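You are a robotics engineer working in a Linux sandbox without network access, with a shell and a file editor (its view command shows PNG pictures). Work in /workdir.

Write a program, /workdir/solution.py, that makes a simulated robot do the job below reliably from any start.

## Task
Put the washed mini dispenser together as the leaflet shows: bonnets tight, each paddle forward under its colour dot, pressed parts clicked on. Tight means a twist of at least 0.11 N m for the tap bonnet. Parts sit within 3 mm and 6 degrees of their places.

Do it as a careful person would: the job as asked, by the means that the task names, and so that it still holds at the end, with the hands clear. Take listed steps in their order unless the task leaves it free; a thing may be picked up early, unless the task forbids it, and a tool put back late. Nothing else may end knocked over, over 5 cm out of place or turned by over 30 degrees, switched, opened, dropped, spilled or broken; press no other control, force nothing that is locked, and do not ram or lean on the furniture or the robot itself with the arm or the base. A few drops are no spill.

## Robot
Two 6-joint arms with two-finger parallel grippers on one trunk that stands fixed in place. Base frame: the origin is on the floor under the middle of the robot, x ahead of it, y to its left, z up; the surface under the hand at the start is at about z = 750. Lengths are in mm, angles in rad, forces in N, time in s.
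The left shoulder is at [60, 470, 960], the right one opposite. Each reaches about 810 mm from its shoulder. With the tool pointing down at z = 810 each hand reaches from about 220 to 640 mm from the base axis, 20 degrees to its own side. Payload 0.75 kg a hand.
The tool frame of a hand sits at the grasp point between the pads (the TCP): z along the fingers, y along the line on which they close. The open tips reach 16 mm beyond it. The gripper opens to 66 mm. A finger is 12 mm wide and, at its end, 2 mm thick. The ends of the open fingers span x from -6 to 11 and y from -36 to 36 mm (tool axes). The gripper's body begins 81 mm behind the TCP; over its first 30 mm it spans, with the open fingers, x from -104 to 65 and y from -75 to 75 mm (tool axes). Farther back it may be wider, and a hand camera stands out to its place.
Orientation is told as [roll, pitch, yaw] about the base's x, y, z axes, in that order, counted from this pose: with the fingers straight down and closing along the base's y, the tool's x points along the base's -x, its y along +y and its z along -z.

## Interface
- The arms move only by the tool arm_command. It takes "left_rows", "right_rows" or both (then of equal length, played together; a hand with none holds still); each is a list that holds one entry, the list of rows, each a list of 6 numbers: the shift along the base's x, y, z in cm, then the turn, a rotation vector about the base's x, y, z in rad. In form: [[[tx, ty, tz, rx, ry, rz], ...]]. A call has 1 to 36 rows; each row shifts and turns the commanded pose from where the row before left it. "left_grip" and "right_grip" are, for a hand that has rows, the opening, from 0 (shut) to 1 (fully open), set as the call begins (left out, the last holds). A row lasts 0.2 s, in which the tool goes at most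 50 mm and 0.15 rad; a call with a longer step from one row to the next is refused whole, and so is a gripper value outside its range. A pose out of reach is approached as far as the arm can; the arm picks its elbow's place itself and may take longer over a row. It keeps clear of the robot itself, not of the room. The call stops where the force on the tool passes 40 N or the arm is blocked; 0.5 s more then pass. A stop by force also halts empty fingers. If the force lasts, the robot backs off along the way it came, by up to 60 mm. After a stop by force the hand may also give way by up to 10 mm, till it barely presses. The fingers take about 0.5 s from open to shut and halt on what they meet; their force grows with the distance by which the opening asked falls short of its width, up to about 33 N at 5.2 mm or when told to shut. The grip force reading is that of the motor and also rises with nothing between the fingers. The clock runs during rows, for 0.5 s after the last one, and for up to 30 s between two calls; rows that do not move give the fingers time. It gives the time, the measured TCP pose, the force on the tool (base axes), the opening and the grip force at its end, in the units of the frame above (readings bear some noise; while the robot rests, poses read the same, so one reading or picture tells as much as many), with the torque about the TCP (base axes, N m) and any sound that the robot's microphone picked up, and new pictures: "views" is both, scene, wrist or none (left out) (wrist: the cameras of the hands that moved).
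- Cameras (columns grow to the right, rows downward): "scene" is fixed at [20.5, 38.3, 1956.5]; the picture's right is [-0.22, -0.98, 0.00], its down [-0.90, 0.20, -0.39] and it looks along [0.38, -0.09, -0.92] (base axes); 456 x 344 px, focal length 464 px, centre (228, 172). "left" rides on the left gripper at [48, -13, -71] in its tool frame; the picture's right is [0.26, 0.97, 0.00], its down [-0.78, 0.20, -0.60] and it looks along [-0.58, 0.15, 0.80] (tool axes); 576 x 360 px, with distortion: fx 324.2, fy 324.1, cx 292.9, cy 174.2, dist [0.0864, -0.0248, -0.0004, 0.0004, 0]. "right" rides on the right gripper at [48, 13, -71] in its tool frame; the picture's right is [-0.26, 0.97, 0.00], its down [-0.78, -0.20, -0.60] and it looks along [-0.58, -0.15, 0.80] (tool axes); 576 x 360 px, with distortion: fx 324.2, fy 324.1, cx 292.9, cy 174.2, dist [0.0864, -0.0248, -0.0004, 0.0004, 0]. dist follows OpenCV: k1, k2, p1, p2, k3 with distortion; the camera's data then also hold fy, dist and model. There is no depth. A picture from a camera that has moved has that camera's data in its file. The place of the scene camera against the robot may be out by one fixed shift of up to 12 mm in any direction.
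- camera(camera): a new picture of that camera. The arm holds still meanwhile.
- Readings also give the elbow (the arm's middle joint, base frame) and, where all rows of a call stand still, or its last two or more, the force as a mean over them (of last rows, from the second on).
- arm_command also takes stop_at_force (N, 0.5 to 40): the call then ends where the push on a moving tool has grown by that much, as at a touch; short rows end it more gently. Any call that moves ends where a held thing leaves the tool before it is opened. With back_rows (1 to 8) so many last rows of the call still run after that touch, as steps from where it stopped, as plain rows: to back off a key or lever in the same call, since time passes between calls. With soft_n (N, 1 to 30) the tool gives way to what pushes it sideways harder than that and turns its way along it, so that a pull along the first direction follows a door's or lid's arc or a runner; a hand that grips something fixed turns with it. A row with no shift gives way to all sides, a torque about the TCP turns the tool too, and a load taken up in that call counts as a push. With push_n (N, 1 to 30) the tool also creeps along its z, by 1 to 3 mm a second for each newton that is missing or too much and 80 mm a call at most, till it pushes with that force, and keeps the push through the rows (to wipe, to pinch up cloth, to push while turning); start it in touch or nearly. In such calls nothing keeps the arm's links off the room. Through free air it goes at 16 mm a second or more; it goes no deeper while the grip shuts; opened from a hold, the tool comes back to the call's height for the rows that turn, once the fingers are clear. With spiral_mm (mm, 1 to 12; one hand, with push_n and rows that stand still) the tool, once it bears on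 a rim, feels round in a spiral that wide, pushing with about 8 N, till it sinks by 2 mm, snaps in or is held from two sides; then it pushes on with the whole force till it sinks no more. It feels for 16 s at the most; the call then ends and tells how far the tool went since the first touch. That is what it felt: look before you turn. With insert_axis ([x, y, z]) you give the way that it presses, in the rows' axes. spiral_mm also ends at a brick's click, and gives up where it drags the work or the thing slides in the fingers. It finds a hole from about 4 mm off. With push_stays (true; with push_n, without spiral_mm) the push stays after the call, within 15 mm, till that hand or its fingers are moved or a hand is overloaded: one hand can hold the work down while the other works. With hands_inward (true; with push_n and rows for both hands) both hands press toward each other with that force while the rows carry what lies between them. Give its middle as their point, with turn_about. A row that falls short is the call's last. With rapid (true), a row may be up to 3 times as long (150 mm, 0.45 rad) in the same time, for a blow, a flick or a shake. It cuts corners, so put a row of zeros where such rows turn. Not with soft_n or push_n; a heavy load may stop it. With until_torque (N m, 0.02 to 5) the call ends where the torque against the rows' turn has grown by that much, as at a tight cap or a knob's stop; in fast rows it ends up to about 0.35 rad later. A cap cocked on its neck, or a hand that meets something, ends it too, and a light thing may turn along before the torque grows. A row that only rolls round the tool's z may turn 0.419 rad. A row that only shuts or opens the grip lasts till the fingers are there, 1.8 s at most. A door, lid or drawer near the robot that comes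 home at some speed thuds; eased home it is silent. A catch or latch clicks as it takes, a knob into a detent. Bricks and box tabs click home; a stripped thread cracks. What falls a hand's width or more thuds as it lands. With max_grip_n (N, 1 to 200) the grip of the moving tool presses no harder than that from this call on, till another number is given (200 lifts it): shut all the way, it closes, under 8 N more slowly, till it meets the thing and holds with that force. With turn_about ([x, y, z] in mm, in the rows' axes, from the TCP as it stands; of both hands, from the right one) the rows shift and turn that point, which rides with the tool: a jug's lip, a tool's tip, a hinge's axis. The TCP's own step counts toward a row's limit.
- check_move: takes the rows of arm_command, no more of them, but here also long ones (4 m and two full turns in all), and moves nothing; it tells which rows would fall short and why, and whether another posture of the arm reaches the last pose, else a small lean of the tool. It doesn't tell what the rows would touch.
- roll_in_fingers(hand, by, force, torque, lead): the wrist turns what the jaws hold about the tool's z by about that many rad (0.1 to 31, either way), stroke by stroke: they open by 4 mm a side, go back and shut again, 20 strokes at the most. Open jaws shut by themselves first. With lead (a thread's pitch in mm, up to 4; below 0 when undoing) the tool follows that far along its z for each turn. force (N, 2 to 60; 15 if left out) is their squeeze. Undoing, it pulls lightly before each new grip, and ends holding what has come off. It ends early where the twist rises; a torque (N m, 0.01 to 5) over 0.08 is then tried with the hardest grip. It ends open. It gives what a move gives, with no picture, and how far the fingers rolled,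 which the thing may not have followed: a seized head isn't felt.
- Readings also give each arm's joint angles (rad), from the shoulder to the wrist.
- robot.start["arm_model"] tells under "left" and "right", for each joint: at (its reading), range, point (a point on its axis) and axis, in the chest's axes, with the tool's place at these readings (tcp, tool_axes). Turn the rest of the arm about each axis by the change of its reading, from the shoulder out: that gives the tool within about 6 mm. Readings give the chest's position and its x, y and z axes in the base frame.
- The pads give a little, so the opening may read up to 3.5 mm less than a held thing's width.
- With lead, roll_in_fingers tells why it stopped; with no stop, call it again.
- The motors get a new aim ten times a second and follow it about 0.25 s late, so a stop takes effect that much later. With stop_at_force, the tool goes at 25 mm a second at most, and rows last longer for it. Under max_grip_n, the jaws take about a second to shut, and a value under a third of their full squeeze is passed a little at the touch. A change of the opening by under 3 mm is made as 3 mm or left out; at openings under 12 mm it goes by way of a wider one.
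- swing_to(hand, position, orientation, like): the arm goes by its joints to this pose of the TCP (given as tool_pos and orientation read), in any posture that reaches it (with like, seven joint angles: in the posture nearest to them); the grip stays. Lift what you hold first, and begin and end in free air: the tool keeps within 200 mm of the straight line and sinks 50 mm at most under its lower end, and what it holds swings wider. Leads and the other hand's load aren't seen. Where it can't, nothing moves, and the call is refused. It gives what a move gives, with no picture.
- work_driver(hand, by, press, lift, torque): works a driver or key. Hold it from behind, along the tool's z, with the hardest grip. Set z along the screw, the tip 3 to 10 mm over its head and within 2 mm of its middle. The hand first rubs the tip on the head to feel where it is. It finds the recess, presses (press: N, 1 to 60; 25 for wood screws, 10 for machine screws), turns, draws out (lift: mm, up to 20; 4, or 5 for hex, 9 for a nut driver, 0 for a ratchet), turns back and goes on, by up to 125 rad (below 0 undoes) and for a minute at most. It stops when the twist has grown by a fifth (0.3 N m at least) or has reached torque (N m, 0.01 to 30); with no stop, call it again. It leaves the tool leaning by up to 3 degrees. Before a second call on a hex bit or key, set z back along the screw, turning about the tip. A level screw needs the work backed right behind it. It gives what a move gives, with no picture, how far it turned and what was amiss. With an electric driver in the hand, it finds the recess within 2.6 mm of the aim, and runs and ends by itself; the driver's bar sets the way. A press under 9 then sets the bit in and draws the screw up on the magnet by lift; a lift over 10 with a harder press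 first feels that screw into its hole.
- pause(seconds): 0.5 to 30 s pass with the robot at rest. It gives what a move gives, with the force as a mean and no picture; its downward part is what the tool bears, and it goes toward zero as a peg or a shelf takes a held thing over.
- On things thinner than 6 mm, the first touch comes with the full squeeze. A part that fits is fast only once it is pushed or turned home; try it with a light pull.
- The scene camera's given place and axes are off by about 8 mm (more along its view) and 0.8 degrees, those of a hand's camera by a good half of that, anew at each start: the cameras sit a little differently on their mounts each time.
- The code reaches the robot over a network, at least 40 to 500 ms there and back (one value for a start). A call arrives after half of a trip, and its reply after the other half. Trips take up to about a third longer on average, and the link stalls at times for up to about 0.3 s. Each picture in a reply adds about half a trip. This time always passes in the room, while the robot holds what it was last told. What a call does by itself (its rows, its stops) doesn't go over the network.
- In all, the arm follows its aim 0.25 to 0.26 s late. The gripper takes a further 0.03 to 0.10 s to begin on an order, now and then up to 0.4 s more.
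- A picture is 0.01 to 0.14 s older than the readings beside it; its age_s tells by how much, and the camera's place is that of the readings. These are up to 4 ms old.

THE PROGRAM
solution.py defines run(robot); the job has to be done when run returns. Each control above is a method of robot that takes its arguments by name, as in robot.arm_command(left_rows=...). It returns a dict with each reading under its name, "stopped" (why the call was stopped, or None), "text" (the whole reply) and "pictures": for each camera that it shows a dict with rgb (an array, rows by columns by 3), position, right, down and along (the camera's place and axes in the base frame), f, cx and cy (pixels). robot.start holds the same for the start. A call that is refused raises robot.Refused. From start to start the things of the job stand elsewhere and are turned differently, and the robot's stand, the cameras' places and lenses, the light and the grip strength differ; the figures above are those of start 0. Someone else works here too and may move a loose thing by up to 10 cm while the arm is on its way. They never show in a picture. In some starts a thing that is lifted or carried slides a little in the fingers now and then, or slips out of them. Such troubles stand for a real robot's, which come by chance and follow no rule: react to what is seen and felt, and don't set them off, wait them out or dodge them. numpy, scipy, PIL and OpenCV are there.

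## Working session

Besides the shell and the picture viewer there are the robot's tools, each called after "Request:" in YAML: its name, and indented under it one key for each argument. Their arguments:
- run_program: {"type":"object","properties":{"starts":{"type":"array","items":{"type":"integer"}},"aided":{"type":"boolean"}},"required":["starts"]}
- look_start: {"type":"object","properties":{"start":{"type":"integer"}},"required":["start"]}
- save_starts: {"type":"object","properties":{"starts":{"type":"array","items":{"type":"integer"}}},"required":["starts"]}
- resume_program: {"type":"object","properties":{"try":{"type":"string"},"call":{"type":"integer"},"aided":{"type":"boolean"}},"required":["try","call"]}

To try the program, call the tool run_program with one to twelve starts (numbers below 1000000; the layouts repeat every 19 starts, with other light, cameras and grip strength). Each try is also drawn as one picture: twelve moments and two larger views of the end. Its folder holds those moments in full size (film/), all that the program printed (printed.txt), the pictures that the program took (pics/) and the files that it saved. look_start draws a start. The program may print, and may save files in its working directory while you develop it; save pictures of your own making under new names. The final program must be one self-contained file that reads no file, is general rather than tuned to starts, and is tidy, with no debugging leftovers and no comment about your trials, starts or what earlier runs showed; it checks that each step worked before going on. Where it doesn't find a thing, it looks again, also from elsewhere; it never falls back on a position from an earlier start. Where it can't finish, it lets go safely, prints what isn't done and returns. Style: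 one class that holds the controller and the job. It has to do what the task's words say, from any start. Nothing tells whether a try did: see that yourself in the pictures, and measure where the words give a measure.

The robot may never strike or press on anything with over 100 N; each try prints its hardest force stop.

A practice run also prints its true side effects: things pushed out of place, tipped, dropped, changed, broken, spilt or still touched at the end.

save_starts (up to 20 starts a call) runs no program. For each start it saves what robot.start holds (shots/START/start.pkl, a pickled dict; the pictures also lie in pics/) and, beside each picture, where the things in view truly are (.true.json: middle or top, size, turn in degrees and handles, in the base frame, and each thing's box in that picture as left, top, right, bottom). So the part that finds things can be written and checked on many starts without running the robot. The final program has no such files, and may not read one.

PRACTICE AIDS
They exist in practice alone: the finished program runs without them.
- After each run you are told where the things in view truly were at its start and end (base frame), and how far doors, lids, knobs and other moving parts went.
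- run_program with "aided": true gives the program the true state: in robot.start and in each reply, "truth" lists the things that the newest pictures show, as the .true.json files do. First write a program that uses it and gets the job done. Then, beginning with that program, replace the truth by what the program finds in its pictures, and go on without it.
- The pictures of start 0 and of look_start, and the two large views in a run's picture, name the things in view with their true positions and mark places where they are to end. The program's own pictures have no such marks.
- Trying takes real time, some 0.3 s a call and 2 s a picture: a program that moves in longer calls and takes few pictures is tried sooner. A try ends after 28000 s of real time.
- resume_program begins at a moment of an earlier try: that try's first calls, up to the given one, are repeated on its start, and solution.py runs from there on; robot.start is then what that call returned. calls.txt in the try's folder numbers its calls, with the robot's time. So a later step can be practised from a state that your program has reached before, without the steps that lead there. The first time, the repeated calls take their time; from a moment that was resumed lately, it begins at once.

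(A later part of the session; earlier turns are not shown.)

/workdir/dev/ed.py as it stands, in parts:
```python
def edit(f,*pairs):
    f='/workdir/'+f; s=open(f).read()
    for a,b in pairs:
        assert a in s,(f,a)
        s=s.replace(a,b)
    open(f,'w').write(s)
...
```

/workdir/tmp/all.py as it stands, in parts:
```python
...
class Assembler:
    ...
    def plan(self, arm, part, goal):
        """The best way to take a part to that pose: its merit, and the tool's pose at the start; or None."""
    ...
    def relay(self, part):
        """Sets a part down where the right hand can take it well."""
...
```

```bash
cd /workdir && cat src/f_fnd.py src/g_hnd.py
```

```text
    # ------------------------------------------------------------ finding things

    def on_level(self, view, pixel, height):
        """Where a pixel's line of sight meets a level."""
        camera = self.where(view.arm.camera)
        ray = camera[:3, :3] @ sight(view, pixel)
        return camera[:3, 3] + ray * (height - camera[2, 3]) / min(ray[2], -0.02)

    def spot_dispenser(self, view):
        """Looks for the red dot with the blue dot beside it, and for the rest of the dispenser round them."""
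        dots, blobs = np.array(list(DOTS.values())), []
        for strength in (view.tint[..., 0], view.tint[..., 1] - view.tint[..., 0]):
            _, _, stats, centres = cv2.connectedComponentsWithStats(np.uint8(strength > 0.4) & view.free)
            blobs.append(centres[(stats[:, 4] > 25) & (stats[:, 4] < 1200)])
        for pixels in product(*blobs):
            red, blue = (self.on_level(view, pixel, TABLE + dots[0, 2]) for pixel in pixels)
            yaw = heading(red - blue) - np.pi / 2
            if abs(norm(red - blue) / norm(dots[0] - dots[1]) - 1) > 0.3 or abs(yaw) > 0.8:
                continue

            def through_dots(guess, doubt):
                points = carried(guess, dots)
                rows = pixel_slopes(view, points, guess).reshape(4, 6)
                cover = inv(inv(doubt) + rows.T @ rows)
                return Record(step=cover @ rows.T @ (pixels - project(view, points)).ravel(), cover=cover)

            before = self.state.copy(), self.cover.copy()
            self.put(self.dispenser, frame((red + blue) / 2, yaw * UP) @ frame(-dots.mean(0)), doubts(60, 0.01, 0.01, 15))
            self.learn(view, self.dispenser, through_dots)
            if self.observe(view, self.dispenser, least=0.75):
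                return True
            (self.state, self.cover), self.dispenser.anchor = before, None
        return False

    def find_dispenser(self, arm):
        for y, azimuth in ((-75, 0), (-75, -0.3), (-75, 0.3), (-220, 0), (40, 0)):
            pose = self.viewpoint(arm, np.array([200, y, 1150]), 0, 35 * DEG, azimuth, low=0.3)
            if self.travel(arm, self.joints_for(arm, pose)) and self.spot_dispenser(self.snap(arm)):
                return True
        return False

    def calibrate(self, arm, swings):
        """Pictures of the dispenser from several postures tell the arm's errors."""
        seen = 0
        for spot, distance, slope, swing in swings:
            view = self.look(arm, carried(self.where(self.dispenser), spot), distance, slope * DEG, swing * DEG)
            if view is not None and self.observe(view, self.dispenser):
                bright = view.tint[view.smooth[..., 1] > np.median(view.smooth[..., 1])]
                seen += 1
                arm.white += (np.median(bright, axis=0) - arm.white) / seen
        return seen

    def likeness(self, view, part, pixels):
        """From 0 to 1, how well the picture has the part's colour at those pixels."""
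        off = norm(lookup(view.tint, pixels) - view.arm.white - part.kind.tint, axis=-1)
        return np.exp(-0.5 * (off / (0.09 + 0.25 * norm(part.kind.tint))) ** 2) * lookup(view.free, pixels)

    def sightings(self, view, part):
        """Free places on the table where the picture has the part's colour and outline, the likeliest first."""
        shape, camera, floor = part.shape, self.where(view.arm.camera), TRAY_FLOOR + part.kind.floor
        into, size = inv(camera), (shape.high - shape.low)[:2].min()
        spacing = np.clip(size / 9, 2.0, 5.0)
        places = np.mgrid[-400:400:spacing, -400:400:spacing, 0:1].reshape(3, -1).T + [*camera[:2, 3], floor]
        seen = carried(into, places)
        places = places[(seen[:, 2] > 40) & (norm(seen, axis=1) < 270 + 4 * size)
                        & (lookup(view.free, project(view, seen)) > 0)]
        taken = np.vstack([carried(self.where(thing), thing.shape.points) for thing in self.things
                           if thing is not part and thing.anchor is not None and thing.parent is None])
        places = places[np.isinf(cKDTree(taken).query(places + 8 * UP, distance_upper_bound=9)[0])]
        found = []
        for yaw in np.arange(0, 360 / part.kind.turns, 9) if part.kind.turns else [0]:
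            rest = spun(yaw * DEG)
            probes = carried(into, places[:, None] + carried(rest, part.kind.probes))
            colour = self.likeness(view, part, project(view, probes)).mean(1)
            spots, colour = places[colour > 0.4], colour[colour > 0.4]
            cells = np.unique(np.round(spots / 90), axis=0, return_inverse=True)[1].ravel()
            for group, fitting in ((spots[cells == cell], colour[cells == cell]) for cell in set(cells)):
                middle = group.mean(0)
                points, directions = outline(view, shape, into @ frame(middle) @ rest, count=25, masked=False)
                pixels = project(view, points + ((group - middle) @ into[:3, :3].T)[:, None])
                merit = edginess(view, pixels, across(view, points, directions)[1], 2.5 if size > 22 else 1.2).mean(1)
                merit *= np.sqrt(fitting)
                found += [(merit[best], frame(group[best]) @ rest) for best in np.argsort(-merit)[:40]]
        chosen = []
        for merit, pose in sorted(found, key=lambda item: -item[0]):
            if merit > 0.15 and all(norm(pose[:3, 3] - other[:3, 3]) > 10 for other in chosen) and len(chosen) < 4:
                chosen.append(pose)
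        return chosen

    def search(self, view, part):
        """Whether the part is anywhere in the picture; if so, its estimate starts anew there."""
        doubt = doubts(4, 1.5, 2, 7 if part.kind.turns else 0.1)
        best, into = (0.7 if part.name == "spring" else 0.8, None), inv(self.where(view.arm.camera))
        for pose in self.sightings(view, part):
            axes = np.kron(np.eye(2), into[:3, :3])
            fit = match(view, part.shape, into @ pose, axes @ np.diag(doubt ** 2) @ axes.T, self.blockers(view, part))
            whole = len(outline(view, part.shape, into @ pose, masked=False)[0])
            self.last_fit = fit
            if fit and fit.count > 0.7 * whole and fit.share > best[0]:
                best = fit.share, inv(into) @ nudged(into @ pose, fit.step)
        if best[1] is None:
            return False
        self.put(part, frame((*best[1][:2, 3], TRAY_FLOOR + part.kind.floor)) @ spun(heading(best[1][:2, 0])), doubt)
        if not self.observe(view, part):
            self.forget(part)
        return part.anchor is not None

    def survey(self, arm, spots, parts):
        """Looks at one spot after another till all these parts are found."""
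        for spot in spots:
            if all(part.anchor is not None for part in parts):
                break
            view = self.look(arm, spot, 250, 62 * DEG)
            if view is not None:
                for part in self.review(view, self.loose()):
                    self.forget(part)
                for part in parts:
                    if part.anchor is None:
                        self.search(view, part)
        return all(part.anchor is not None for part in parts)

    def shown(self, view, thing):
        """The share of a thing's outline that should show in a picture."""
        pose = inv(self.where(view.arm.camera)) @ self.where(thing)
        whole = outline(view, thing.shape, pose, masked=False)[0]
        return len(outline(view, thing.shape, pose, self.blockers(view, thing))[0]) / max(len(whole), 25)

    def review(self, view, things):
        """Corrects the estimates of those things that show well; gives the ones that aren't where they were."""
        return [thing for thing in things
                if thing.anchor is not None and self.shown(view, thing) > 0.6 and not self.observe(view, thing)]

    def loose(self):
        return [part for part in self.parts if part.parent is None]

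    def forget(self, part):
        """The part isn't where it was thought to be; that place is the first to look at."""
        part.hint = np.r_[self.where(part)[:2, 3], TRAY_FLOOR]
        part.anchor, part.parent, part.shape = None, None, part.kind.shape

    def locate(self, part):
        """Looks for a part where it last was, then all over the trays and the table before the dispenser."""
        first = self.left if part in self.parts[:4] else self.right
        spots = [(arm, carried(self.where(self.surroundings), spot)) for arm in (first, self.other(first)) for spot in SPOTS[arm.name]]
        if part.hint is not None:
            near = self.left if part.hint[1] > 130 else self.right
            spots = [(near, part.hint + [x, y, 0]) for x, y in ((0, 0), (-50, -60), (-50, 60), (60, 0))] + spots
        for arm, spot in spots:
            if part.anchor is None and self.park(self.other(arm)):
                self.survey(arm, [spot], [part])
        return self.park(self.left) and part.anchor is not None

    def check_dispenser(self, view, but=None):
        """Corrects the estimates of the dispenser, which may have been nudged, and of the parts on it."""
        self.loosen(self.dispenser, doubts(0.3, 0, 0, 0.1))
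        self.observe(view, self.dispenser)
        self.review(view, [part for part in self.parts if part is not but and part.parent not in (None, self.left, self.right)])

    # ------------------------------------------------------------ handling parts

    def merits(self, arm, tools, width, tree):
        """How well the arm can take each of these tool poses; minus infinity where it can't."""
        joints = self.joints_for(arm, tools)
        merit = np.full(len(tools), -np.inf)
        able = ((joints > JOINT_LOW + 0.02) & (joints < JOINT_HIGH - 0.02)).all(1) & (np.abs(joints[:, 5]) < 2.2)
        if able.any():
            q, room = joints[able], self.clearances(arm, joints[able], tree, width)
            merit[able] = np.where(room > 0, np.minimum(room, 4) - np.maximum([1.1, 0.75] - q[:, [2, 4]], 0) @ [8, 12]
                                   - 1.0 * np.abs(q[:, 3]) - 0.7 * np.abs(q[:, 5]), -np.inf)
        return merit

    def resting(self, part):
        """A loose part's pose, set level."""
        pose = self.where(part)
        return frame(carried(pose, part.kind.hold)) @ spun(heading(pose[:2, 0])) @ frame(-part.kind.hold)

    def plan(self, arm, part, goal):
        """The best way to take a part to that pose: its merit, and the tool's pose at the start; or None."""
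        kind, tree, start = part.kind, self.obstacles(arm, but=[part]), self.resting(part)
        azimuths = [-90 * DEG, 90 * DEG] if part.name == "pan" else np.arange(-60, 61, 20) * DEG if kind.turns == 1 else [0]
        spins = np.array([spun(angle) for angle in np.linspace(0, 2 * np.pi, kind.turns or 24, endpoint=False)])
        starts, ends = start @ spins, goal @ spins
        own = part.shape.points[norm(part.shape.points - kind.hold, axis=1) > 17]
        around = cKDTree(np.vstack([tree.data, carried(start, own)]), balanced_tree=False)
        best = None
        for azimuth, lean in product(azimuths, LEANS):
            grasp = frame(kind.hold) @ tool_axes(azimuth, lean) @ frame(-PINCH)
            there = self.merits(arm, ends @ grasp, kind.width + 7, tree)
            if there.max() > -np.inf:
                here = self.merits(arm, starts @ grasp, opening(part), around)
                merit = here.max() + there.max() - 3 * lean
                if merit > (best.merit if best else -np.inf):
                    best = Record(merit=merit, tool=starts[here.argmax()] @ grasp, spin=spins[here.argmax()])
                    best.log = f'lean {lean / DEG:.0f} here {here.max():.1f} there {there.max():.1f} q {self.joints_for(arm, ends[there.argmax()] @ grasp)}'
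        self.log('plan', arm.name, part.name, best and best.log)
        return best

    def holds(self, arm, part):
        return -4.5 < arm.width - part.kind.width < 2.5

    def inspect(self, view, part):
        """Whether the held part shows in the fingers, allowing for ever more slip."""
        for slip in (0.2, 1.0, 3.0):
            before = self.cover.copy()
            self.loosen(part, slip * np.r_[1.5, 0.1, 1.5, np.array([1, 3, 1]) * DEG])
            if self.observe(view, part, least=0.55 if part.name == "spring" else 0.7):
                return True
            self.cover = before
        return False

    def take(self, arm, part, plan):
        """Picks a part up. False, with the hand empty and clear, if the part wasn't there or didn't stay."""
        offset = inv(self.resting(part)) @ plan.tool
        if not self.travel(arm, self.joints_for(arm, raised(plan.tool @ frame((0, 0, -32)), 14)), grip=66):
            return False
        view = self.snap(arm)
        if not self.observe(view, part):
            self.forget(part)
            return False
        self.review(view, [other for other in self.loose() if other is not part])
        tool = self.resting(part) @ offset
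        self.follow(arm, [self.above(arm, tool, PINCH, 16)], grip=opening(part), pace=12.0)
        self.steer(arm, PINCH, carried(tool, PINCH) + 2 * UP)
        self.settle(arm, PINCH, carried(tool, PINCH), within=1.0, tries=2)
        self.log('at grasp', step_to(self.where(arm), tool) * DG)
        self.grip(arm, 0, max_grip_n=SQUEEZE.get(part.name, 200))
        self.log('width', arm.width, self.reply[arm.name + '_grip_force'])
        if not self.holds(arm, part):
            self.withdraw(arm, opening(part))
            self.forget(part)
            return False
        held = inv(self.where(arm)) @ self.where(part) @ plan.spin
        if not part.kind.turns:
            held = held @ spun(heading(held[1, :2]) - np.pi / 2)
        part.shape = part.kind.pinched
        held[1, 3] -= carried(held, part.kind.hold)[1]
        self.put(part, held, np.r_[1.0, 0.5, 0.7, np.array([2, 3, 2]) * DEG], arm)
        self.follow(arm, [self.lifted(arm, arm.joints, PINCH, 35)], pace=10.0)
        return self.inspect(self.snap(arm), part)

    def withdraw(self, arm, width):
        """Opens the fingers that far, and draws them up and back."""
        self.grip(arm, width)
        self.glide(arm, raised(self.where(arm) @ frame((0, 0, -15)), 22), pace=10.0)

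    def release(self, arm, part, base=None):
        """Lets go of a part where it stands, on the table or on that thing, and has a look at it."""
        self.relax(arm)
        pose = self.resting(part) if base is None else inv(self.where(base)) @ self.resting(part)
        part.shape = part.kind.shape
        self.put(part, pose, doubts(1.5, 3, 2, 2 if part.kind.turns else 0.1), base)
        self.withdraw(arm, part.kind.width + 14)
        view = self.snap(arm, grip=66)
        if base is not None:
            self.check_dispenser(view, but=part)
        if not self.observe(view, part):
            self.forget(part)
        return part.anchor is not None

    def foot(self, arm, part):
        """The held part's origin, in the tool's frame."""
        return (inv(self.where(arm)) @ self.where(part))[:3, 3]

    def tool_for(self, arm, part, pose):
        """The tool's pose that gives the held part this pose."""
        return pose @ inv(self.where(part)) @ self.where(arm)

    def best_spin(self, arm, part, pose):
        """Of the turns in which the held part looks the same, the one in which the arm can best set it there; or None."""
        spins = np.array([spun(angle) for angle in np.linspace(0, 2 * np.pi, part.kind.turns or 36, endpoint=False)])
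        merit = self.merits(arm, self.tool_for(arm, part, pose @ spins), part.kind.width + 4, self.obstacles(arm))
        self.log('spin merit', merit.max())
        return spins[merit.argmax()] if merit.max() > -np.inf else None

    def set_down(self, arm, part, pose):
        """Sets the held part on the table."""
        spin = self.best_spin(arm, part, pose)
        if spin is None or not self.travel(arm, self.above(arm, self.tool_for(arm, part, pose @ spin), self.foot(arm, part), 20)):
            return False
        for height, force in ((4, 0), (-3, 2)):
            self.steer(arm, self.foot(arm, part), pose[:3, 3] + height * UP, -force * UP)
            self.state_of('set', arm, part, pose @ spin)
        return self.release(arm, part)

    def best_tool(self, arm, spot, point, width, but=()):
        """The best tool pose that has this point of the tool at a spot, or None."""
        toward = heading(spot - SHOULDER[arm.name])
        tools = np.array([frame(spot) @ tool_axes(toward + swing, lean) @ frame(-point)
                          for lean, swing in product(LEANS, np.arange(-60, 61, 15) * DEG)])
        merit = self.merits(arm, tools, width, self.obstacles(arm, but)) + 2 * np.abs(tools[:, 2, 2])
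        self.log('tool merit', merit.max(), self.joints_for(arm, tools[merit.argmax()]), np.arccos(-tools[merit.argmax()][2, 2]) / DEG)
        return tools[merit.argmax()] if merit.max() > -np.inf else None

    def spare_spot(self, part):
        """A free place on the table before the dispenser, where both arms reach."""
        table = self.where(self.surroundings)
        tree = cKDTree(np.vstack([carried(self.where(thing), thing.shape.points) for thing in self.things
                                  if thing is not part and thing.anchor is not None]), balanced_tree=False)

        def drawback(spot):
            room = tree.query(carried(table @ frame(spot), part.shape.points[::5]), distance_upper_bound=40)[0].min()
            left, right = (norm((carried(table, spot) - shoulder)[:2]) for shoulder in SHOULDER.values())
            return max(left - 30, right) + 3 * max(-195 - spot[0], 0) - 2 * min(room, 30) - 20 * min(room, 7)

        return table @ frame(min(product(range(-220, -179, 10), range(-60, 101, 10), [0]), key=drawback))

    def free_hand(self, arm):
        """Sets down what the hand still holds, or notes that it is gone."""
        for part in (part for part in self.parts if part.parent is arm):
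            if self.holds(arm, part):
                self.set_down(arm, part, self.spare_spot(part))
            else:
                self.forget(part)

    def relay(self, part):
        """Sets a part down where the right hand can take it well."""
        spot = self.spare_spot(part)
        arm, plan = max(((arm, self.plan(arm, part, spot)) for arm in (self.left, self.right)),
                        key=lambda choice: choice[1].merit if choice[1] else -np.inf)
        if plan and self.park(self.other(arm)):
            self.take(arm, part, plan)
            self.free_hand(arm)
            self.park(self.left)

    def shift(self, arm, way):
        """Slides the dispenser that far over the table, by its blue tap."""
        def spot():
            return carried(self.where(self.dispenser), TAPS["blue"] - 11 * UP)

        tool = self.best_tool(arm, spot(), PINCH, 42)
        if tool is None or not self.travel(arm, self.above(arm, tool, PINCH, 30), grip=42):
            return
        self.check_dispenser(self.snap(arm))
        self.settle(arm, PINCH, spot(), within=1.5, tries=3)
        self.grip(arm, 0, max_grip_n=200)
        start = self.where(arm)
        for _ in range(3):
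            left = (start[:3, 3] + way - self.where(arm)[:3, 3]) @ unit(way)
            if left > 3:
                self.glide(arm, frame(way) @ start, force=10 * unit(way), pace=4.0)
                self.state_of(f'shift {step_to(start, self.where(arm)) * DG} {self.true("disp")}', arm)
        self.relax(arm)
        went = step_to(start, self.where(arm))[:3] * [1, 1, 0]
        self.put(self.dispenser, frame(went) @ self.where(self.dispenser), doubts(5, 0.01, 0.01, 3))
        self.withdraw(arm, 46)
        self.calibrate(arm, VIEWS["right"][:3])
```

```bash
cd /workdir && cat src/h_job.py; cat dev/devkit.py dev/xc.py dev/x10.py dev/mk.sh dev/v.sh dev/dry.py dev/d1.py dev/ed.py
```

```text
    # ------------------------------------------------------------ fitting parts

    def place(self, seat, offset=(0, 0, 0)):
        """The pose of a part in its seat, or that far off it."""
        return self.where(seat.base) @ seat.pose @ frame(offset)

    def misfit(self, part, seat):
        """The step from a seat to the part, in the seat's frame; turns in which the part looks the same don't count."""
        pose = inv(self.place(seat)) @ self.where(part)
        period = 2 * np.pi / (part.kind.turns or 1000)
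        return np.r_[pose[:3, 3], pose[:2, 2], (heading(pose[:2, 0]) + period / 2) % period - period / 2]

    def bring(self, arm, part, seat):
        """Holds the part just over where it enters its seat."""
        spin = self.best_spin(arm, part, self.place(seat, seat.stop))
        if spin is None:
            return False

        def joints(height):
            tool = self.tool_for(arm, part, self.place(seat, seat.entry - 3 * UP) @ spin)
            return self.above(arm, tool, self.foot(arm, part), height)

        def check():
            view = self.snap(arm)
            self.check_dispenser(view)
            return self.holds(arm, part) and self.inspect(view, part)

        if not (self.travel(arm, joints(28)) and check()):
            return False
        self.state_of('seen', arm, part, seat)
        self.follow(arm, [joints(14)], pace=5.0)
        self.steer(arm, self.foot(arm, part), self.place(seat, seat.entry + 5 * UP)[:3, 3])
        if not check():
            return False
        self.state_of('seen', arm, part, seat)
        twist = self.misfit(part, seat)[5] / self.where(arm)[2, 2]
        if abs(twist) > 0.5 * DEG:
            self.follow(arm, [arm.joints - twist * np.eye(6)[5]], pace=3.0)
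        off = self.settle(arm, self.foot(arm, part), self.place(seat, seat.entry + 3 * UP)[:3, 3])
        self.state_of('settled', arm, part, seat)
        return off < 2

    def lower(self, arm, part, seat, drop, force):
        """Takes the held part that much farther down, pushing with that force if it meets something. Gives its height."""
        offset = np.r_[seat.stop[:2], max(self.misfit(part, seat)[2] - drop, seat.stop[2])]
        self.steer(arm, self.foot(arm, part), self.place(seat, offset)[:3, 3], -force * UP)
        self.state_of(f'lower {drop} {force}', arm, part, seat)
        return self.misfit(part, seat)[2] - seat.stop[2]

    def insert(self, arm, part, seat):
        """Takes the held part from its seat's entry to where the hand lets go. False if it bears on the rim."""
        if seat.entry[0] != seat.stop[0]:
            self.glide(arm, frame(self.place(seat)[:3, 0] * (seat.stop - seat.entry)[0] - 2 * UP) @ self.where(arm), pace=5.0)
            self.state_of('slid', arm, part, seat)
        force, height = 0, self.misfit(part, seat)[2] - seat.stop[2]
        while height > 1.5 and force < 8 and self.holds(arm, part):
            before, height = height, self.lower(arm, part, seat, 8, force)
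            force += 2.5 * (before - height < 2)
        return height < 3.5 and self.holds(arm, part)

    def press(self, arm, part, seat):
        """Presses a part down with the shut fingertips till it clicks."""
        top, height = carried(self.place(seat), part.shape.high * UP), max(self.misfit(part, seat)[2], 0)
        tool = self.best_tool(arm, top, HEEL, 0, [part])
        if tool is None or not self.travel(arm, self.above(arm, tool, HEEL, height + 14), grip=0):
            return
        self.settle(arm, HEEL, top + (height + 4) * UP, within=1.5, tries=2)
        for force in PUSHES:
            if not self.clicked:
                self.steer(arm, HEEL, top, -force * UP)
                self.state_of(f'press {force} {carried(self.where(arm), HEEL) - top}', arm)
        self.relax(arm)
        self.follow(arm, [self.lifted(arm, arm.joints, HEEL, 30)], pace=10.0)

    def push_in(self, arm, part, seat):
        """Pushes the pan home with the shut fingertips."""
        ahead, way = self.place(seat)[:3, 0], -self.misfit(part, seat)[0]
        tool = self.best_tool(arm, self.place(seat, (part.shape.low[0], 0, 13))[:3, 3], TOE, 0, [part])
        if tool is None or not self.travel(arm, self.joints_for(arm, frame(-(way + 16) * ahead) @ tool), grip=0):
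            return
        for force in (2, 6):
            self.glide(arm, tool, force=force * ahead, pace=4.0)
            self.state_of(f'push in {force} {step_to(tool, self.where(arm)) * DG} {self.true("pan")} {self.true("disp")}', arm)
        self.put(part, seat.pose, doubts(2, 0.5, 0.5, 1), seat.base)
        self.glide(arm, frame(-25 * ahead + 20 * UP) @ self.where(arm), pace=10.0)

    def screw(self, arm, part, seat):
        """Turns a bonnet down stroke by stroke, till the twist rises with it all the way down. Ends with open fingers."""
        tool = inv(self.place(seat)) @ self.where(arm)
        grasp = frame(part.kind.hold) @ tool_axes(heading(tool[:2, 1]) - np.pi / 2, np.arccos(-tool[2, 2])) @ frame(-PINCH)
        width, angles = part.kind.width + 10, np.arange(-56, 57, 8) * DEG

        def poses(height, turns):
            return self.place(seat, height * UP) @ np.array([spun(turn) for turn in turns]) @ grasp

        merit = self.merits(arm, poses(0, angles), width, self.obstacles(arm))
        angles = angles[merit > merit.max() - 6]
        self.log('strokes', angles[[0, -1]] / DEG, merit)
        height, turns, tight = THREAD, angles[angles < 0], False
        for stroke in range(int(40 / max(np.ptp(angles), 0.5))):
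            self.follow(arm, self.joints_for(arm, poses(height, turns[::-1])), force=-3 * UP, grip=0, wait=4, until_torque=0.22)
            resisted = bool(self.reply["stopped"]) or self.reply[arm.name + "_torque"][2] > 0.2
            self.state_of(f'stroke {stroke} {height:.1f} {self.reply[arm.name + "_torque"]} {self.true("bonnet", self.place(seat)[:3, 3])}', arm)
            height = max(height - PITCH * np.ptp(turns) / (2 * np.pi), 0)
            self.put(part, seat.pose @ frame(height * UP), doubts(0.3, 2, 0.7, 0.1), seat.base)
            self.follow(arm, self.joints_for(arm, poses(height, angles[1:])), grip=width, wait=2, rest=1)
            if resisted or stroke % 4 == 0 or height < 0.5:
                view = self.snap(arm)
                self.check_dispenser(view, but=part)
                if not self.observe(view, part):
                    return False
                height = self.misfit(part, seat)[2]
                self.log('bonnet', self.misfit(part, seat) * DG)
                if resisted and height < 0.8 and tight:
                    return True
                tight = resisted and height < 0.8
            turns = angles[:-1]
        return False

    def secure(self, arm, part, seat):
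        """Makes an inserted part fast in its own way, and lets go of it. False if that didn't work."""
        self.clicked = False
        if seat.way == "screw":
            tight = self.screw(arm, part, seat)
            self.withdraw(arm, part.kind.width + 14)
            return tight
        for force in PUSHES if seat.way == "press" and not seat.stop[2] else ():
            if not self.clicked:
                self.lower(arm, part, seat, 3, force)
        if not self.release(arm, part, seat.base):
            return False
        self.log('let go', self.misfit(part, seat) * DG, self.true(part.name, self.where(part)[:3, 3]))
        if seat.way == "slide" or seat.way == "press" and not self.clicked:
            (self.push_in if seat.way == "slide" else self.press)(arm, part, seat)
            self.loosen(part, doubts(0.5, 5, 1, 0))
            view = self.snap(arm, grip=66)
            self.check_dispenser(view, but=part)
            if not self.observe(view, part):
                return False
        return self.clicked or seat.way != "press"

    def seated(self, part, seat):
        misfit = self.misfit(part, seat)
        self.log('misfit', part.name, misfit * DG, self.true(part.name, self.where(part)[:3, 3]), self.true('disp'))
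        return norm(misfit[:3]) < 2.5 + 3 * (part.name == "spring") and norm(misfit[3:]) < (4.5 + 10 * (part.name == "spring")) * DEG

    def fit(self, seat, spares):
        """Fits one of these parts in its seat, trying anew after what goes wrong; gives that part, or None."""
        arm = self.right
        for _ in range(7):
            part = min(spares, key=lambda part: (part.anchor is None, part.parent is None))
            if part.anchor is None and not self.locate(part):
                return None
            if part.parent is not arm:
                plan = self.plan(arm, part, self.place(seat, seat.stop))
                if part.parent is None and (plan is None or plan.merit < -5):
                    self.relay(part)
                    continue
                if plan is None or not self.take(arm, part, plan):
                    self.free_hand(arm)
                    continue
            if self.bring(arm, part, seat) and self.insert(arm, part, seat):
                if self.secure(arm, part, seat) and self.seated(part, seat):
                    return part
            else:
                self.relax(arm)
                self.free_hand(arm)
        return None

    # ------------------------------------------------------------ the job

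    def seats(self):
        """The leaflet's steps. entry is where a part first meets its seat, and stop where the hand lets go of it."""
        def seat(name, place, way, entry, stop=(0, 0, 0), base=self.dispenser):
            return Record(name=name, base=base, pose=frame(place), way=way, entry=np.array(entry), stop=np.array(stop))

        def at_taps(name, height, way, entry, stop=0):
            return [seat(name.format(colour), (*tap[:2], height), way, entry * UP, stop * UP) for colour, tap in TAPS.items()]

        collar, pan = self.parts[1], self.parts[4]
        return [seat("baffle", PEG - 14.5 * UP, "press", 15 * UP, 8 * UP), seat("collar", TANK - 40 * UP, "press", 14 * UP),
                seat("spike", 4 * UP, "press", 18 * UP, base=collar), seat("filter", BOSS - 10 * UP, "press", 11 * UP),
                seat("pan", (-89, 0, 4.5), "slide", (-68, 0, 3), (-26, 0, 0)), seat("grille", 18 * UP, "lay", 6 * UP, base=pan),
                *at_taps("plunger", 150, "lay", 17), *at_taps("spring", 164.3, "lay", 38, 8),
                *at_taps("bonnet", 158.8, "screw", 21, THREAD), *at_taps("{} paddle", 186.2, "press", 16)]

    def get_bearings(self):
        """Finds the dispenser and its parts, and learns the errors of arms and cameras on the way."""
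        for arm in (self.right, self.left):
            self.calibrate_camera(self.take_view(arm))
        if not (self.park(self.left) and self.find_dispenser(self.right)):
            return False
        for arm, parts in ((self.right, self.parts[4:]), (self.left, self.parts[:4])):
            self.calibrate(arm, VIEWS[arm.name])
            if arm is self.right:
                self.put(self.surroundings, self.where(self.dispenser), doubts(0.1, 0.1, 0.01, 0.01))
            self.survey(arm, carried(self.where(self.surroundings), SPOTS[arm.name][:6]), parts)
            self.park(arm)
        return True

    def draw_near(self):
        """Slides the dispenser toward the right arm where its tank is too far off."""
        pose = self.where(self.dispenser)
        beyond = norm((carried(pose, TANK) - SHOULDER["right"])[:2]) - TANK_REACH
        self.log('beyond', beyond)
        if beyond > 8:
            self.shift(self.right, pose[:3, :3] @ [-0.96, -0.4, 0] * beyond)

    def slide_back(self):
        """Slides the dispenser back to near where it stood."""
        for _ in range(2):
            way = step_to(self.where(self.dispenser), self.where(self.surroundings))[:3] * [1, 1, 0]
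            self.log('displaced', way)
            if norm(way) > 38:
                self.shift(self.right, way - 25 * unit(way))

    def work(self):
        """Does the job; gives the steps that are left."""
        steps, spares = self.seats(), list(self.parts)
        if self.get_bearings():
            self.checkpoint('surveyed')
            self.draw_near()
            while steps:
                if steps[0].way == "slide":
                    self.slide_back()
                self.tag = steps[0].name
                part = self.fit(steps[0], [part for part in spares if part.name == steps[0].name])
                if part is None:
                    break
                spares.remove(part)
                steps.pop(0)
        return steps


import pickle, time, traceback, os
np.set_printoptions(linewidth=200, suppress=True, precision=2)
DG = np.array([1, 1, 1, 57.3, 57.3, 57.3])


class Loader(pickle.Unpickler):
    def persistent_load(s, i): return Record


class Counted:
    def __init__(s, robot):
        s.robot, s.start, s.Refused, s.n, s.calls, s.truth, s.owner = robot, robot.start, robot.Refused, 0, [], {}, None
        s.note(robot.start)

    def note(s, r):
        for t in r.get('truth') or []:
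            L = s.truth.setdefault(t['name'], [])
            L[:] = [u for u in L if np.linalg.norm(np.subtract(u['centre'], t['centre'])) > 12 and t['name'] in ('tap spring', 'tap plunger', 'tap bonnet', 'parts tray')][-3:] + [t]

    def __getattr__(s, name):
        f = getattr(s.robot, name)
        def g(**kw):
            t = time.time(); r = f(**kw); s.n += 1; s.note(r)
            s.calls.append(dict(n=s.n, name=name, kw=kw, real=time.time() - t, reply={k: v for k, v in r.items() if k != 'pictures'}))
            for l in r['text'].split('\n'):
                if s.owner and not l.startswith(('t:', 'left_', 'right_', 'chest', 'right joints', 'left joints', 'taken', 'stops so far')): s.owner.log('   >>', l[:300])
            return r
        return g


class Dev(Assembler):
    def __init__(s, robot):
        s.pics = []; s.tag = ''; s.t0 = time.time(); s.lines = open('dev.txt', 'w')
        super().__init__(Counted(robot))

    def log(s, *a):
        print(f"[{s.robot.n} {time.time()-s.t0:.0f}s]", *a, file=s.lines, flush=True)

    def take_view(s, arm):
        v = super().take_view(arm); picture = s.reply['pictures'][arm.name]; v.no = len(s.pics)
        s.pics.append(dict(tag=s.tag, h=arm.name, pic=picture, n=s.robot.n, width=arm.width, joints=arm.joints, cam=s.where(arm.camera), tool=s.where(arm), fits=[],
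                           things={i: s.where(t) for i, t in enumerate(s.things) if t.anchor is not None}, truth=s.robot.calls[-1]['reply'].get('truth') if s.robot.calls else None))
        return v

    def observe(s, view, thing, *a, **k):
        ok = super().observe(view, thing, *a, **k); f = s.last_fit; name = getattr(thing, 'name', 'fingers')
        s.log('pic', view.no, view.arm.name, name, 'OK' if ok else 'NO', f and f"share {f.share:.2f} n {f.count} surprise {f.surprise:.1f} step {f.step*DG}")
        s.pics[view.no]['fits'].append((name, ok, inv(s.where(view.arm.camera)) @ s.where(thing)))
        s.pics[view.no]['cam'] = s.where(view.arm.camera); s.pics[view.no]['tool'] = s.where(view.arm)
        return ok

    def state_of(s, tag, arm, part=None, goal=None):
        r = s.reply
        s.log(tag, 'F', np.array(r[arm.name + '_contact_force']), 'w', arm.width, 'q3 %.2f' % arm.joints[2], 'lag', ((arm.aim - command(arm.joints)) * 1e3).round(),
              *(['part', (s.misfit(part, goal) if isinstance(goal, Record) else step_to(goal, s.where(part))) * DG] if part else []), 'Tz', r[arm.name + '_torque'][2], s.true(part.name, s.where(part)[:3, 3]) if part else '', '')

    def true(s, name, near=None):
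        L = [t for t in s.reply.get('truth') or [] if name in t['name']]
        if near is not None: L = sorted(L, key=lambda t: norm(t['centre'] - near))[:1]
        return ' '.join(f"<{t['centre']} yaw {t.get('yaw')} tilt {t.get('tilt')} z {t.get('foot_top_z')}>" for t in L)

    def checkpoint(s, name):
        d = {k: v for k, v in vars(s).items() if k not in ('robot', 'pics', 'lines', 't0', 'last_fit')}
        pickle.dump(d, open(f'cp_{s.robot.n}.pkl', 'wb')); s.log('CHECKPOINT', name, s.robot.n)

    def dump(s):
        pickle.dump(dict(pics=s.pics, calls=s.robot.calls, start=s.robot.start), open('log.pkl', 'wb'))


def run(robot):
    if globals().get('RESUME'):
        j = Dev.__new__(Dev); j.pics = []; j.clicked = False; j.t0 = time.time(); j.lines = open('dev.txt', 'w'); j.robot = Counted(robot)
        vars(j).update(Loader(open('/workdir/runs/' + RESUME + '.pkl', 'rb')).load()); j.robot.n = int(RESUME.split('_')[-1])
        for p in j.parts: p.kind = KINDS[p.name]; p.shape = p.kind.pinched if p.parent in (j.left, j.right) else p.kind.shape
        j.dispenser.shape = dispenser_model()
    else:
        j = Dev(robot)
    j.robot.owner = j
    try:
        experiment(j)
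    except Exception:
        traceback.print_exc(); j.log(traceback.format_exc())
    j.dump(); print('calls', j.robot.n, 'pics', len(j.pics), 'real', round(time.time() - j.t0))
def steps_from(j, first, last=14, skip=()):
    steps = j.seats()
    if not hasattr(j, 'done'): j.done = {}
    for k in range(first, last):
        if k in skip: continue
        j.tag = steps[k].name; j.log('STEP', k, j.tag)
        if k == 4: j.slide_back()
        part = j.fit(steps[k], [p for p in j.parts if p.name == steps[k].name and p.number not in j.done.values()])
        if part is None: j.log('FAILED', k); return
        j.done[k] = part.number; j.checkpoint(f'done {k} {j.tag}')
    j.log('FINISHED')

def experiment(j):
    j.log('bearings', j.get_bearings()); j.checkpoint('surveyed')
    j.draw_near(); j.checkpoint('near')
    steps_from(j, 0)
#!/bin/bash
cd /workdir; cat src/[a-y]_*.py dev/devkit.py dev/xc.py dev/$1.py > solution.py; python3 -c "import solution"
#!/bin/bash
# v.sh RUN [from-pattern] : compact log
sed -n "/${2:-.}/,\$p" /workdir/runs/$1/dev.txt | cut -c1-230 | sed 's/  */ /g; s/\[ /[/g; s/ \]/]/g; s/ [0-9]*s\]/]/' | grep -v "${3:-dispenser OK}"
# kinematic dry run: perfect arm, perfect sight
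exec(open('/workdir/dev/load.py').read())
import json
NAMES={'tank baffle':'baffle','bottle collar':'collar','bottle spike':'spike','air filter':'filter','drip pan':'pan','drip grille':'grille','tap plunger':'plunger','tap spring':'spring','tap bonnet':'bonnet','red paddle':'red paddle','blue paddle':'blue paddle'}
NOMINAL=[('pan',(62,-295)),('grille',(-24,-295)),('plunger',(-158,-183)),('plunger',(-96,-183)),('spring',(-158,-233)),('spring',(-96,-233)),('bonnet',(-158,-289)),('bonnet',(-96,-289)),('red paddle',(-106,-347)),('blue paddle',(-106,-407)),('collar',(-100,250)),('baffle',(40,240)),('spike',(-105,385)),('filter',(5,375))]
class Fake:
    Refused=Exception
    def __init__(s,n): s.start=pickle.load(open(f'/workdir/shots/{n}/start.pkl','rb'))
class Dry(Assembler):
    verbose=False
    def __init__(s,n,shift=(0,0)):
        super().__init__(Fake(n)); s.calls=0; s.rows=0; s.reply=dict(s.reply); s.seen={}
        T=[]
        for f in glob.glob(f'/workdir/shots/{n}/pics/*.true.json'):
            t=json.load(open(f)); t=t if isinstance(t,list) else t['things']
            T+=[u for u in t if not any(u['name']==v['name'] and norm(np.subtract(u['centre'],v['centre']))<5 for v in T)]
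        d=[t for t in T if t['name']=='mini dispenser'][0]; sh=np.r_[shift,0]
        s.D=frame(np.r_[d['centre'][:2],TABLE]+sh)@spun((d['yaw']+90)*DEG)
        for p in s.parts:
            c=[t for t in T if NAMES.get(t['name'])==p.name]
            if c:
                t=c[0]; T.remove(t); pose=frame(np.r_[t['centre'][:2],TRAY_FLOOR+p.kind.floor]+sh)@spun((t['yaw']+90)*DEG)
                if 'paddle' in p.name: pose=pose@frame((19.5,0,0))
            else:
                for nm,xy in NOMINAL:
                    pose=frame(s.D[:3,3]+[*xy,4+p.kind.floor])
                    if nm==p.name and all(norm(pose[:2,3]-q[:2,3])>25 for q in s.seen.values()): break
            s.seen[p.number]=pose
    def log(s,*a):
        if s.verbose: print('   ',*a)
    def state_of(s,*a): pass
    def true(s,*a): return ''
    def checkpoint(s,*a): pass
    def take_view(s,arm): return Record(arm=arm,tint=np.zeros((2,2,2)),smooth=np.arange(12.).reshape(2,2,3))
    def snap(s,arm,grip=None):
        if grip is not None: arm.width=grip
        s.calls+=1; return s.take_view(arm)
    def observe(s,view,thing,*a,**k): return True
    def review(s,view,things): return []
    def spot_dispenser(s,view): s.put(s.dispenser,s.D,np.ones(6)); return True
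    def search(s,view,part): s.put(part,s.seen[part.number],np.ones(6)); return True
    def adapt(s,*a): pass
    def send(s,arm,steps,grip=None,**o):
        s.calls+=1; s.rows+=len(steps)
        if grip is not None:
            near=[p for p in s.parts if p.anchor is not None and norm(carried(s.where(p),p.kind.hold)-carried(s.where(arm),PINCH))<9]
            arm.width=max(grip,near[0].kind.width-1 if near else 0)
        return True
    def follow(s,arm,path,force=None,**o):
        r=super().follow(arm,path,force,**o); arm.joints=np.array(path[-1]); return r
    def screw(s,arm,part,seat):
        s.reply['stopped']='x'; s.reply['right_torque']=[0,0,0]; return super().screw(arm,part,seat)
    def release(s,arm,part,base=None):
        r=super().release(arm,part,base)
        if part.name in('baffle','spring') and base is not None: part.anchor[2,3]-=8
        return r
    def steer(s,arm,point,place,force=None,**o):
        for _ in range(3):
            q=arm.joints.copy(); FINE=fine_joints(q); q[FINE]+=np.linalg.solve(s.leverage(arm,q,point)[:,FINE],place-carried(s.where(arm),point)); arm.joints=q
        s.calls+=1; s.rows+=6
        if force is not None and force[2]<-15: s.clicked=True
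        return True
exec(open('/workdir/dev/dry.py').read()); exec(open('/workdir/dev/xc.py').read()); exec(open('/workdir/dev/x10.py').read())
for n in sys.argv[1:]:
    j=Dry(int(n)); j.verbose=True; t=time.time(); print('=== start',n)
    experiment(j); print('total',j.calls,j.rows,time.time()-t)
def edit(f,*pairs):
    f='/workdir/'+f; s=open(f).read()
    for a,b in pairs:
        assert a in s,(f,a)
        s=s.replace(a,b)
    open(f,'w').write(s)
def between(f,a,b,new):
    f='/workdir/'+f; s=open(f).read(); i=s.index(a); k=s.index(b,i) if b else len(s)
    open(f,'w').write(s[:i]+new+s[k:])
```

View /workdir/start0/pics/000_scene.png

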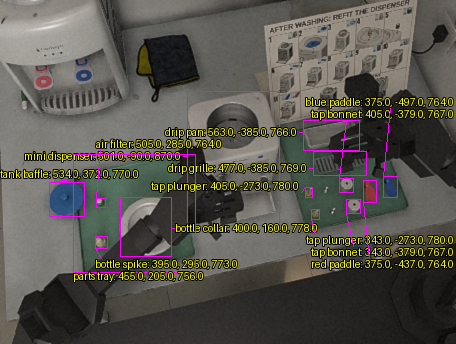

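```bash
cd /workdir && python3 - <<'E'
exec(open('dev/ed.py').read())
edit('src/h_job.py',
("""        arm = self.right
        for _ in range(7):""","""        arm, wanted = self.right, -5
        for _ in range(7):"""),
("""                if part.parent is None and (plan is None or plan.merit < -5):
                    self.relay(part)
""","""                if part.parent is None and (plan is None or plan.merit < wanted):
                    self.relay(part)
                    wanted = -np.inf
"""))
E
cat dev/load.py; ls runs; ls runs/020_start0 | head -30; (python3 dev/d1.py 15 > tmp/dry15.txt 2>&1 &) ; python3 dev/d1.py 0 > tmp/dry0.txt 2>&1; grep -v route tmp/dry0.txt | cut -c1-200
```

```text
import sys,glob,pickle,time,os
os.environ.setdefault('OMP_NUM_THREADS','1')
sys.path.insert(0,'/workdir/dev')
SRC=''.join(open(f).read() for f in sorted(glob.glob('/workdir/src/[a-y]_*.py')))
open('/workdir/tmp/all.py','w').write(SRC)
exec(compile(SRC,'/workdir/tmp/all.py','exec'))
np.set_printoptions(linewidth=200,suppress=True,precision=2)
DG=np.array([1,1,1,57.3,57.3,57.3])
def overlay(view,items,box=None,scale=2,rot=True,gain=True,dots=True):
    """items: (shape, pose in camera, blockers)"""
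    im=view.rgb.copy()
    if box is None: box=(0,0,576,360)
    x0,y0,x1,y1=[int(v) for v in box]; x0=max(x0,0);y0=max(y0,0)
    im=im[y0:y1,x0:x1]
    if gain: im=255*np.clip(im/np.percentile(im,99.7),0,1)**0.85
    fr=view.free[y0:y1,x0:x1]; im[(fr==0)&(cv2.dilate(fr,np.ones((3,3)))>0)]=(255,160,0)
    im=cv2.resize(im.astype(np.uint8),None,fx=scale,fy=scale,interpolation=cv2.INTER_CUBIC)
    for sh,T,bl in items:
        P,_=outline(view,sh,T,bl,count=900,spacing=max(7/scale,1.2))
        for u in project(view,P): cv2.circle(im,np.int32(((u-[x0,y0]+.5)*scale-.5)*16),13,(255,0,255),-1,cv2.LINE_AA,4)
    return np.ascontiguousarray(im[::-1,::-1]) if rot else im
def zoom(view,sh,T,bl=(),size=380,pad=1.25,show=True):
    u=project(view,carried(T,sh.points)); c=(u.min(0)+u.max(0))/2; h=max((u.max(0)-u.min(0)).max()/2*pad,14)
    return overlay(view,[(sh,T,bl)] if show else [],(*(c-h),*(c+h)),size/(2*h))
def tile(L,cols,out='/workdir/tmp/a.png',labels=None):
    h=max(i.shape[0] for i in L); w=max(i.shape[1] for i in L)
    S=np.zeros(((len(L)+cols-1)//cols*h,cols*w,3),np.uint8)
    for i,im in enumerate(L):
        S[i//cols*h:i//cols*h+im.shape[0],i%cols*w:i%cols*w+im.shape[1]]=im
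        if labels: cv2.putText(S,str(labels[i]),(i%cols*w+4,i//cols*h+16),0,0.5,(255,255,0),1)
    cv2.imwrite(out,S[...,::-1])
002_start1
003_start0
004_start0
005_start0
005_start11
006_start6
007_start6
008_start0
009_start0
010_start0
011_start0
012_start0
013_start0
013_start3
014_start0
014_start3
015_start0
015_start3
016_start0
017_start0
018_start0
019_start0
020_start0
020_start3
calls.txt
cp_26.pkl
cp_43.pkl
cp_59.pkl
cp_70.pkl
dev.txt
film
film.png
log.pkl
pics
printed.txt
solution.py
=== start 0
    bearings True
    beyond -37.39878387322801
    STEP 0 baffle
    plan right baffle None
    plan left baffle lean 0 here 3.9 there 3.6 q [-1.11  0.88  1.06  0.    1.2  -0.07]
    plan right baffle None
    at grasp [-0.  0.  0.  0.  0. -0.]
    width 17.0 0.1
    spin merit 3.6184864066835205
    plan right baffle lean 25 here 0.8 there 3.2 q [ 0.65  0.64  1.03  0.07  1.04 -0.16]
    at grasp [ 0. -0. -0. -0.  0.  0.]
    width 17.0 0.1
    spin merit 3.398005271224445
    let go [ 0.12  0.09 -0.    0.    0.    0.04] 
    tool merit 5.079042552217267 [0.67 0.65 1.01 0.   1.05 0.  ] 25.000000000000004
    misfit baffle [ 0.12  0.09 -0.    0.    0.    0.04]  
    STEP 1 collar
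    plan right collar None
    plan left collar lean 0 here 4.0 there 3.7 q [-1.11  0.9   1.06  0.    1.17 -0.07]
    plan right collar None
    at grasp [-0.  0. -0.  0.  0.  0.]
    width 18.6 0.1
    spin merit 3.6629933560945678
    plan right collar lean 25 here 2.3 there 2.8 q [ 0.65  0.64  0.98  0.06  1.1  -0.15]
    at grasp [ 0. -0. -0. -0. -0. -0.]
    width 18.6 0.1
    spin merit 3.011639254900566
    let go [ 0.2   0.16 -0.    0.    0.    0.04] 
    misfit collar [ 0.2   0.16 -0.    0.    0.    0.04]  
    STEP 2 spike
    plan right spike None
    plan left spike lean 0 here 4.0 there 3.4 q [-1.1   0.91  1.02  0.    1.21 -0.05]
    plan right spike None
    at grasp [-0.  0.  0.  0.  0. -0.]
    width 16.1 0.1
    spin merit 3.358228374098901
    plan right spike lean 31 here 2.1 there 1.7 q [ 0.66  0.55  1.12  0.02  0.93 -0.04]
    at grasp [ 0. -0. -0. -0.  0. -0.]
    width 16.1 0.1
    spin merit 0.7858890421518447
    let go [ 0.57 -0.02 -0.01  0.    0.   -0.  ] 
    misfit spike [ 0.57 -0.02 -0.01  0.    0.   -0.  ]  
    STEP 3 filter
    plan right filter None
    plan left filter lean 8 here 3.9 there 4.0 q [-1.1   0.82  1.24  0.01  0.94 -0.06]
    plan right filter None
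    at grasp [-0.  0.  0.  0.  0. -0.]
    width 19.0 0.1
    spin merit 3.9506213589077284
    plan right filter lean 34 here 1.9 there 3.8 q [ 0.51  0.53  1.08  0.01  0.93 -0.02]
    at grasp [ 0. -0. -0. -0.  0. -0.]
    width 19.0 0.1
    spin merit 3.8292308478112265
    let go [ 0.17  0.1  -0.    0.    0.    0.12] 
    misfit filter [ 0.17  0.1  -0.    0.    0.    0.12]  
    STEP 4 pan
    displaced [0. 0. 0.]
    displaced [0. 0. 0.]
    plan right pan lean 0 here 3.0 there 3.5 q [ 0.91  0.69  1.47  0.    0.98 -0.66]
    at grasp [-0. -0.  0.  0.  0. -0.]
    width 0 0.1
    spin merit 3.5370171198411184
    let go [-26.    -0.01  -0.01   0.     0.    -0.  ] 
    tool merit 3.3613700001103073 [ 0.99  0.61  1.68 -0.47  0.67  1.26] 21.0
    misfit pan [0. 0. 0. 0. 0. 0.]  
    STEP 5 grille
    plan right grille None
    plan left grille None
    plan right grille lean 0 here 1.9 there 2.5 q [ 1.04  0.81  1.27  0.    1.06 -2.1 ]
    at grasp [-0. -0.  0. -0.  0. -0.]
    width 6.4 0.1
    spin merit 2.5319522016626226
    plan right grille None
    plan left grille None
    plan right grille lean 0 here 0.6 there 2.5 q [ 1.04  0.81  1.27  0.    1.06 -2.1 ]
    at grasp [-0. -0.  0. -0.  0.  0.]
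    width 6.4 0.1
    spin merit 2.531952201662625
    plan right grille None
    plan left grille None
    plan right grille lean 0 here 0.6 there 2.5 q [ 1.04  0.81  1.27  0.    1.06 -2.1 ]
    at grasp [-0. -0.  0. -0.  0.  0.]
    width 6.4 0.1
    spin merit 2.531952201662625
    plan right grille None
    plan left grille None
    plan right grille lean 0 here 0.6 there 2.5 q [ 1.04  0.81  1.27  0.    1.06 -2.1 ]
    at grasp [-0. -0.  0. -0.  0. -0.]
    width 6.4 0.1
    spin merit 2.531952201662624
    plan right grille None
    plan left grille None
    plan right grille lean 0 here 0.6 there 2.5 q [ 1.04  0.81  1.27  0.    1.06 -2.1 ]
    at grasp [-0. -0. -0. -0.  0.  0.]
    width 6.4 0.1
    spin merit 2.531952201662625
    plan right grille None
    plan left grille None
    plan right grille lean 0 here 0.6 there 2.5 q [ 1.04  0.81  1.27  0.    1.06 -2.1 ]
    at grasp [-0. -0.  0. -0.  0.  0.]
    width 6.4 0.1
    spin merit 2.531952201662625
    plan right grille None
    plan left grille None
    plan right grille lean 0 here 0.6 there 2.5 q [ 1.04  0.81  1.27  0.    1.06 -2.1 ]
    at grasp [-0. -0.  0. -0.  0. -0.]
    width 6.4 0.1
    spin merit 2.5319522016626244
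    FAILED 5
total 319 2276 49.445626735687256
```

```bash
cd /workdir && grep -v route tmp/dry15.txt | cut -c1-160 | sed -n '/STEP 4/,$p' | head -80; cat dev/d2.py
```

```text
    STEP 4 pan
    displaced [0. 0. 0.]
    displaced [0. 0. 0.]
    plan right pan lean 0 here 3.0 there 3.4 q [ 0.86  0.46  1.9   0.    0.77 -0.8 ]
    at grasp [-0.  0. -0.  0.  0. -0.]
    width 0 0.1
    spin merit 3.4381462378693204
    let go [-26.01  -0.01  -0.01   0.     0.    -0.  ] 
    tool merit 1.506013073203825 [ 0.96  0.42  2.06 -0.62  0.52  1.46] 21.0
    misfit pan [0. 0. 0. 0. 0. 0.]  
    STEP 5 grille
    plan right grille None
    plan left grille None
    plan right grille lean 0 here 1.6 there 3.3 q [ 1.11  0.58  1.73 -0.    0.83  1.02]
    at grasp [-0.  0.  0. -0.  0. -0.]
    width 6.4 0.1
    spin merit 3.284613420714793
    plan right grille lean 28 here -3.0 there -1.1 q [ 0.96  0.4   2.08 -0.87  0.49  1.62]
    at grasp [ 0. -0. -0.  0.  0. -0.]
    width 6.4 0.1
    spin merit -1.1385366254795415
    let go [ 0.03 -0.02  1.04  0.    0.    0.04] 
    misfit grille [ 0.03 -0.02  1.04  0.    0.    0.04]  
    STEP 6 plunger
    plan right plunger lean 0 here 3.0 there 4.0 q [ 0.85  0.41  1.34 -0.    1.39 -0.03]
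    at grasp [-0. -0. -0. -0.  0.  0.]
    width 5.0 0.1
    spin merit 3.9570363404617694
    let go [ 0.74  0.7  -0.01  0.    0.    0.04] 
    misfit plunger [ 0.74  0.7  -0.01  0.    0.    0.04]  
    STEP 7 plunger
    plan right plunger lean 0 here 3.8 there 4.0 q [ 0.67  0.21  1.64 -0.    1.29  0.06]
    at grasp [-0. -0.  0. -0.  0. -0.]
    width 5.0 0.1
    spin merit 3.9560358869213874
    let go [ 0.97  0.65 -0.02  0.    0.    0.12] 
    misfit plunger [ 0.97  0.65 -0.02  0.    0.    0.12]  
    STEP 8 spring
    plan right spring lean 0 here 1.2 there 4.0 q [ 0.85  0.41  1.36 -0.    1.37 -0.03]
    at grasp [-0. -0.  0. -0.  0. -0.]
    width 12.0 0.1
    spin merit 3.957036340461769
    let go [0.48 0.46 0.98 0.   0.   0.04] 
    misfit spring [0.48 0.46 0.98 0.   0.   0.04]  
    STEP 9 spring
    plan right spring lean 0 here 3.9 there 4.0 q [ 0.67  0.21  1.66 -0.    1.27  0.06]
    at grasp [-0. -0. -0. -0.  0.  0.]
    width 12.0 0.1
    spin merit 3.9560358869213874
    let go [0.63 0.42 0.98 0.   0.   0.11] 
    misfit spring [0.63 0.42 0.98 0.   0.   0.11]  
    STEP 10 bonnet
    plan right bonnet lean 0 here 1.1 there 3.8 q [ 0.85  0.41  1.36 -0.    1.36  0.23]
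    at grasp [-0. -0. -0. -0.  0. -0.]
    width 32.0 0.1
    spin merit 3.835763552228877
    strokes [-56.   8.] [3.12 3.22 3.32 3.42 3.52 3.63 3.73 3.04 0.78 -inf -inf -inf -inf -inf -inf]
    bonnet [0.   0.   5.73 0.   0.   0.  ]
    bonnet [0.   0.   5.42 0.   0.   0.  ]
    bonnet [0.   0.   5.11 0.   0.   0.  ]
    bonnet [0.  0.  4.8 0.  0.  0. ]
    bonnet [0.   0.   4.49 0.   0.   0.  ]
    bonnet [0.   0.   4.18 0.   0.   0.  ]
    bonnet [0.   0.   3.87 0.   0.   0.  ]
    bonnet [0.   0.   3.56 0.   0.   0.  ]
    bonnet [0.   0.   3.24 0.   0.   0.  ]
    bonnet [0.   0.   2.93 0.   0.   0.  ]
    bonnet [0.   0.   2.62 0.   0.   0.  ]
    bonnet [0.   0.   2.31 0.   0.   0.  ]
    bonnet [0. 0. 2. 0. 0. 0.]
    bonnet [0.   0.   1.69 0.   0.   0.  ]
    bonnet [0.   0.   1.38 0.   0.   0.  ]
    bonnet [0.   0.   1.07 0.   0.   0.  ]
    bonnet [0.   0.   0.76 0.   0.   0.  ]
    bonnet [0.   0.   0.44 0.   0.   0.  ]
    misfit bonnet [0.   0.   0.44 0.   0.   0.  ]  
    STEP 11 bonnet
    plan right bonnet lean 0 here 2.2 there 4.0 q [0.67 0.22 1.66 0.   1.26 0.06]
    at grasp [-0. -0. -0. -0.  0. -0.]
    width 32.0 0.1
exec(open('/workdir/dev/dry.py').read())
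for n in range(19):
    j=Dry(n); j.put(j.dispenser,j.__dict__['D'],np.ones(6)); R=j.right; part=j.parts[5]; S=j.seats(); j.put(j.parts[4],S[4].pose,np.ones(6),j.dispenser); tree=j.obstacles(R,but=[part])
    out=[]
    for lean in (25,28):
        grasp=frame((-14,0,9.5))@tool_axes(0,lean*DEG)@frame(-PINCH)
        q=j.joints_for(R,j.place(S[5])@grasp); p=j.joints_for(R,j.seen[part.number]@grasp)
        out+=[f"{j.clearances(R,q[None],tree,14)[0]:5.1f}",q[2:],p[2:]]
    print(n,*out, j.joints_for(R,j.seen[j.parts[4].number]@spun(np.pi)@frame((27.5,0,15))@tool_axes(-np.pi/2,0)@frame(-PINCH))[2:3])
print([ (k['range']) for k in j.robot.start['arm_model']['right']['joints']] if 'joints' in j.robot.start['arm_model']['right'] else j.robot.start['arm_model']['right'])
```

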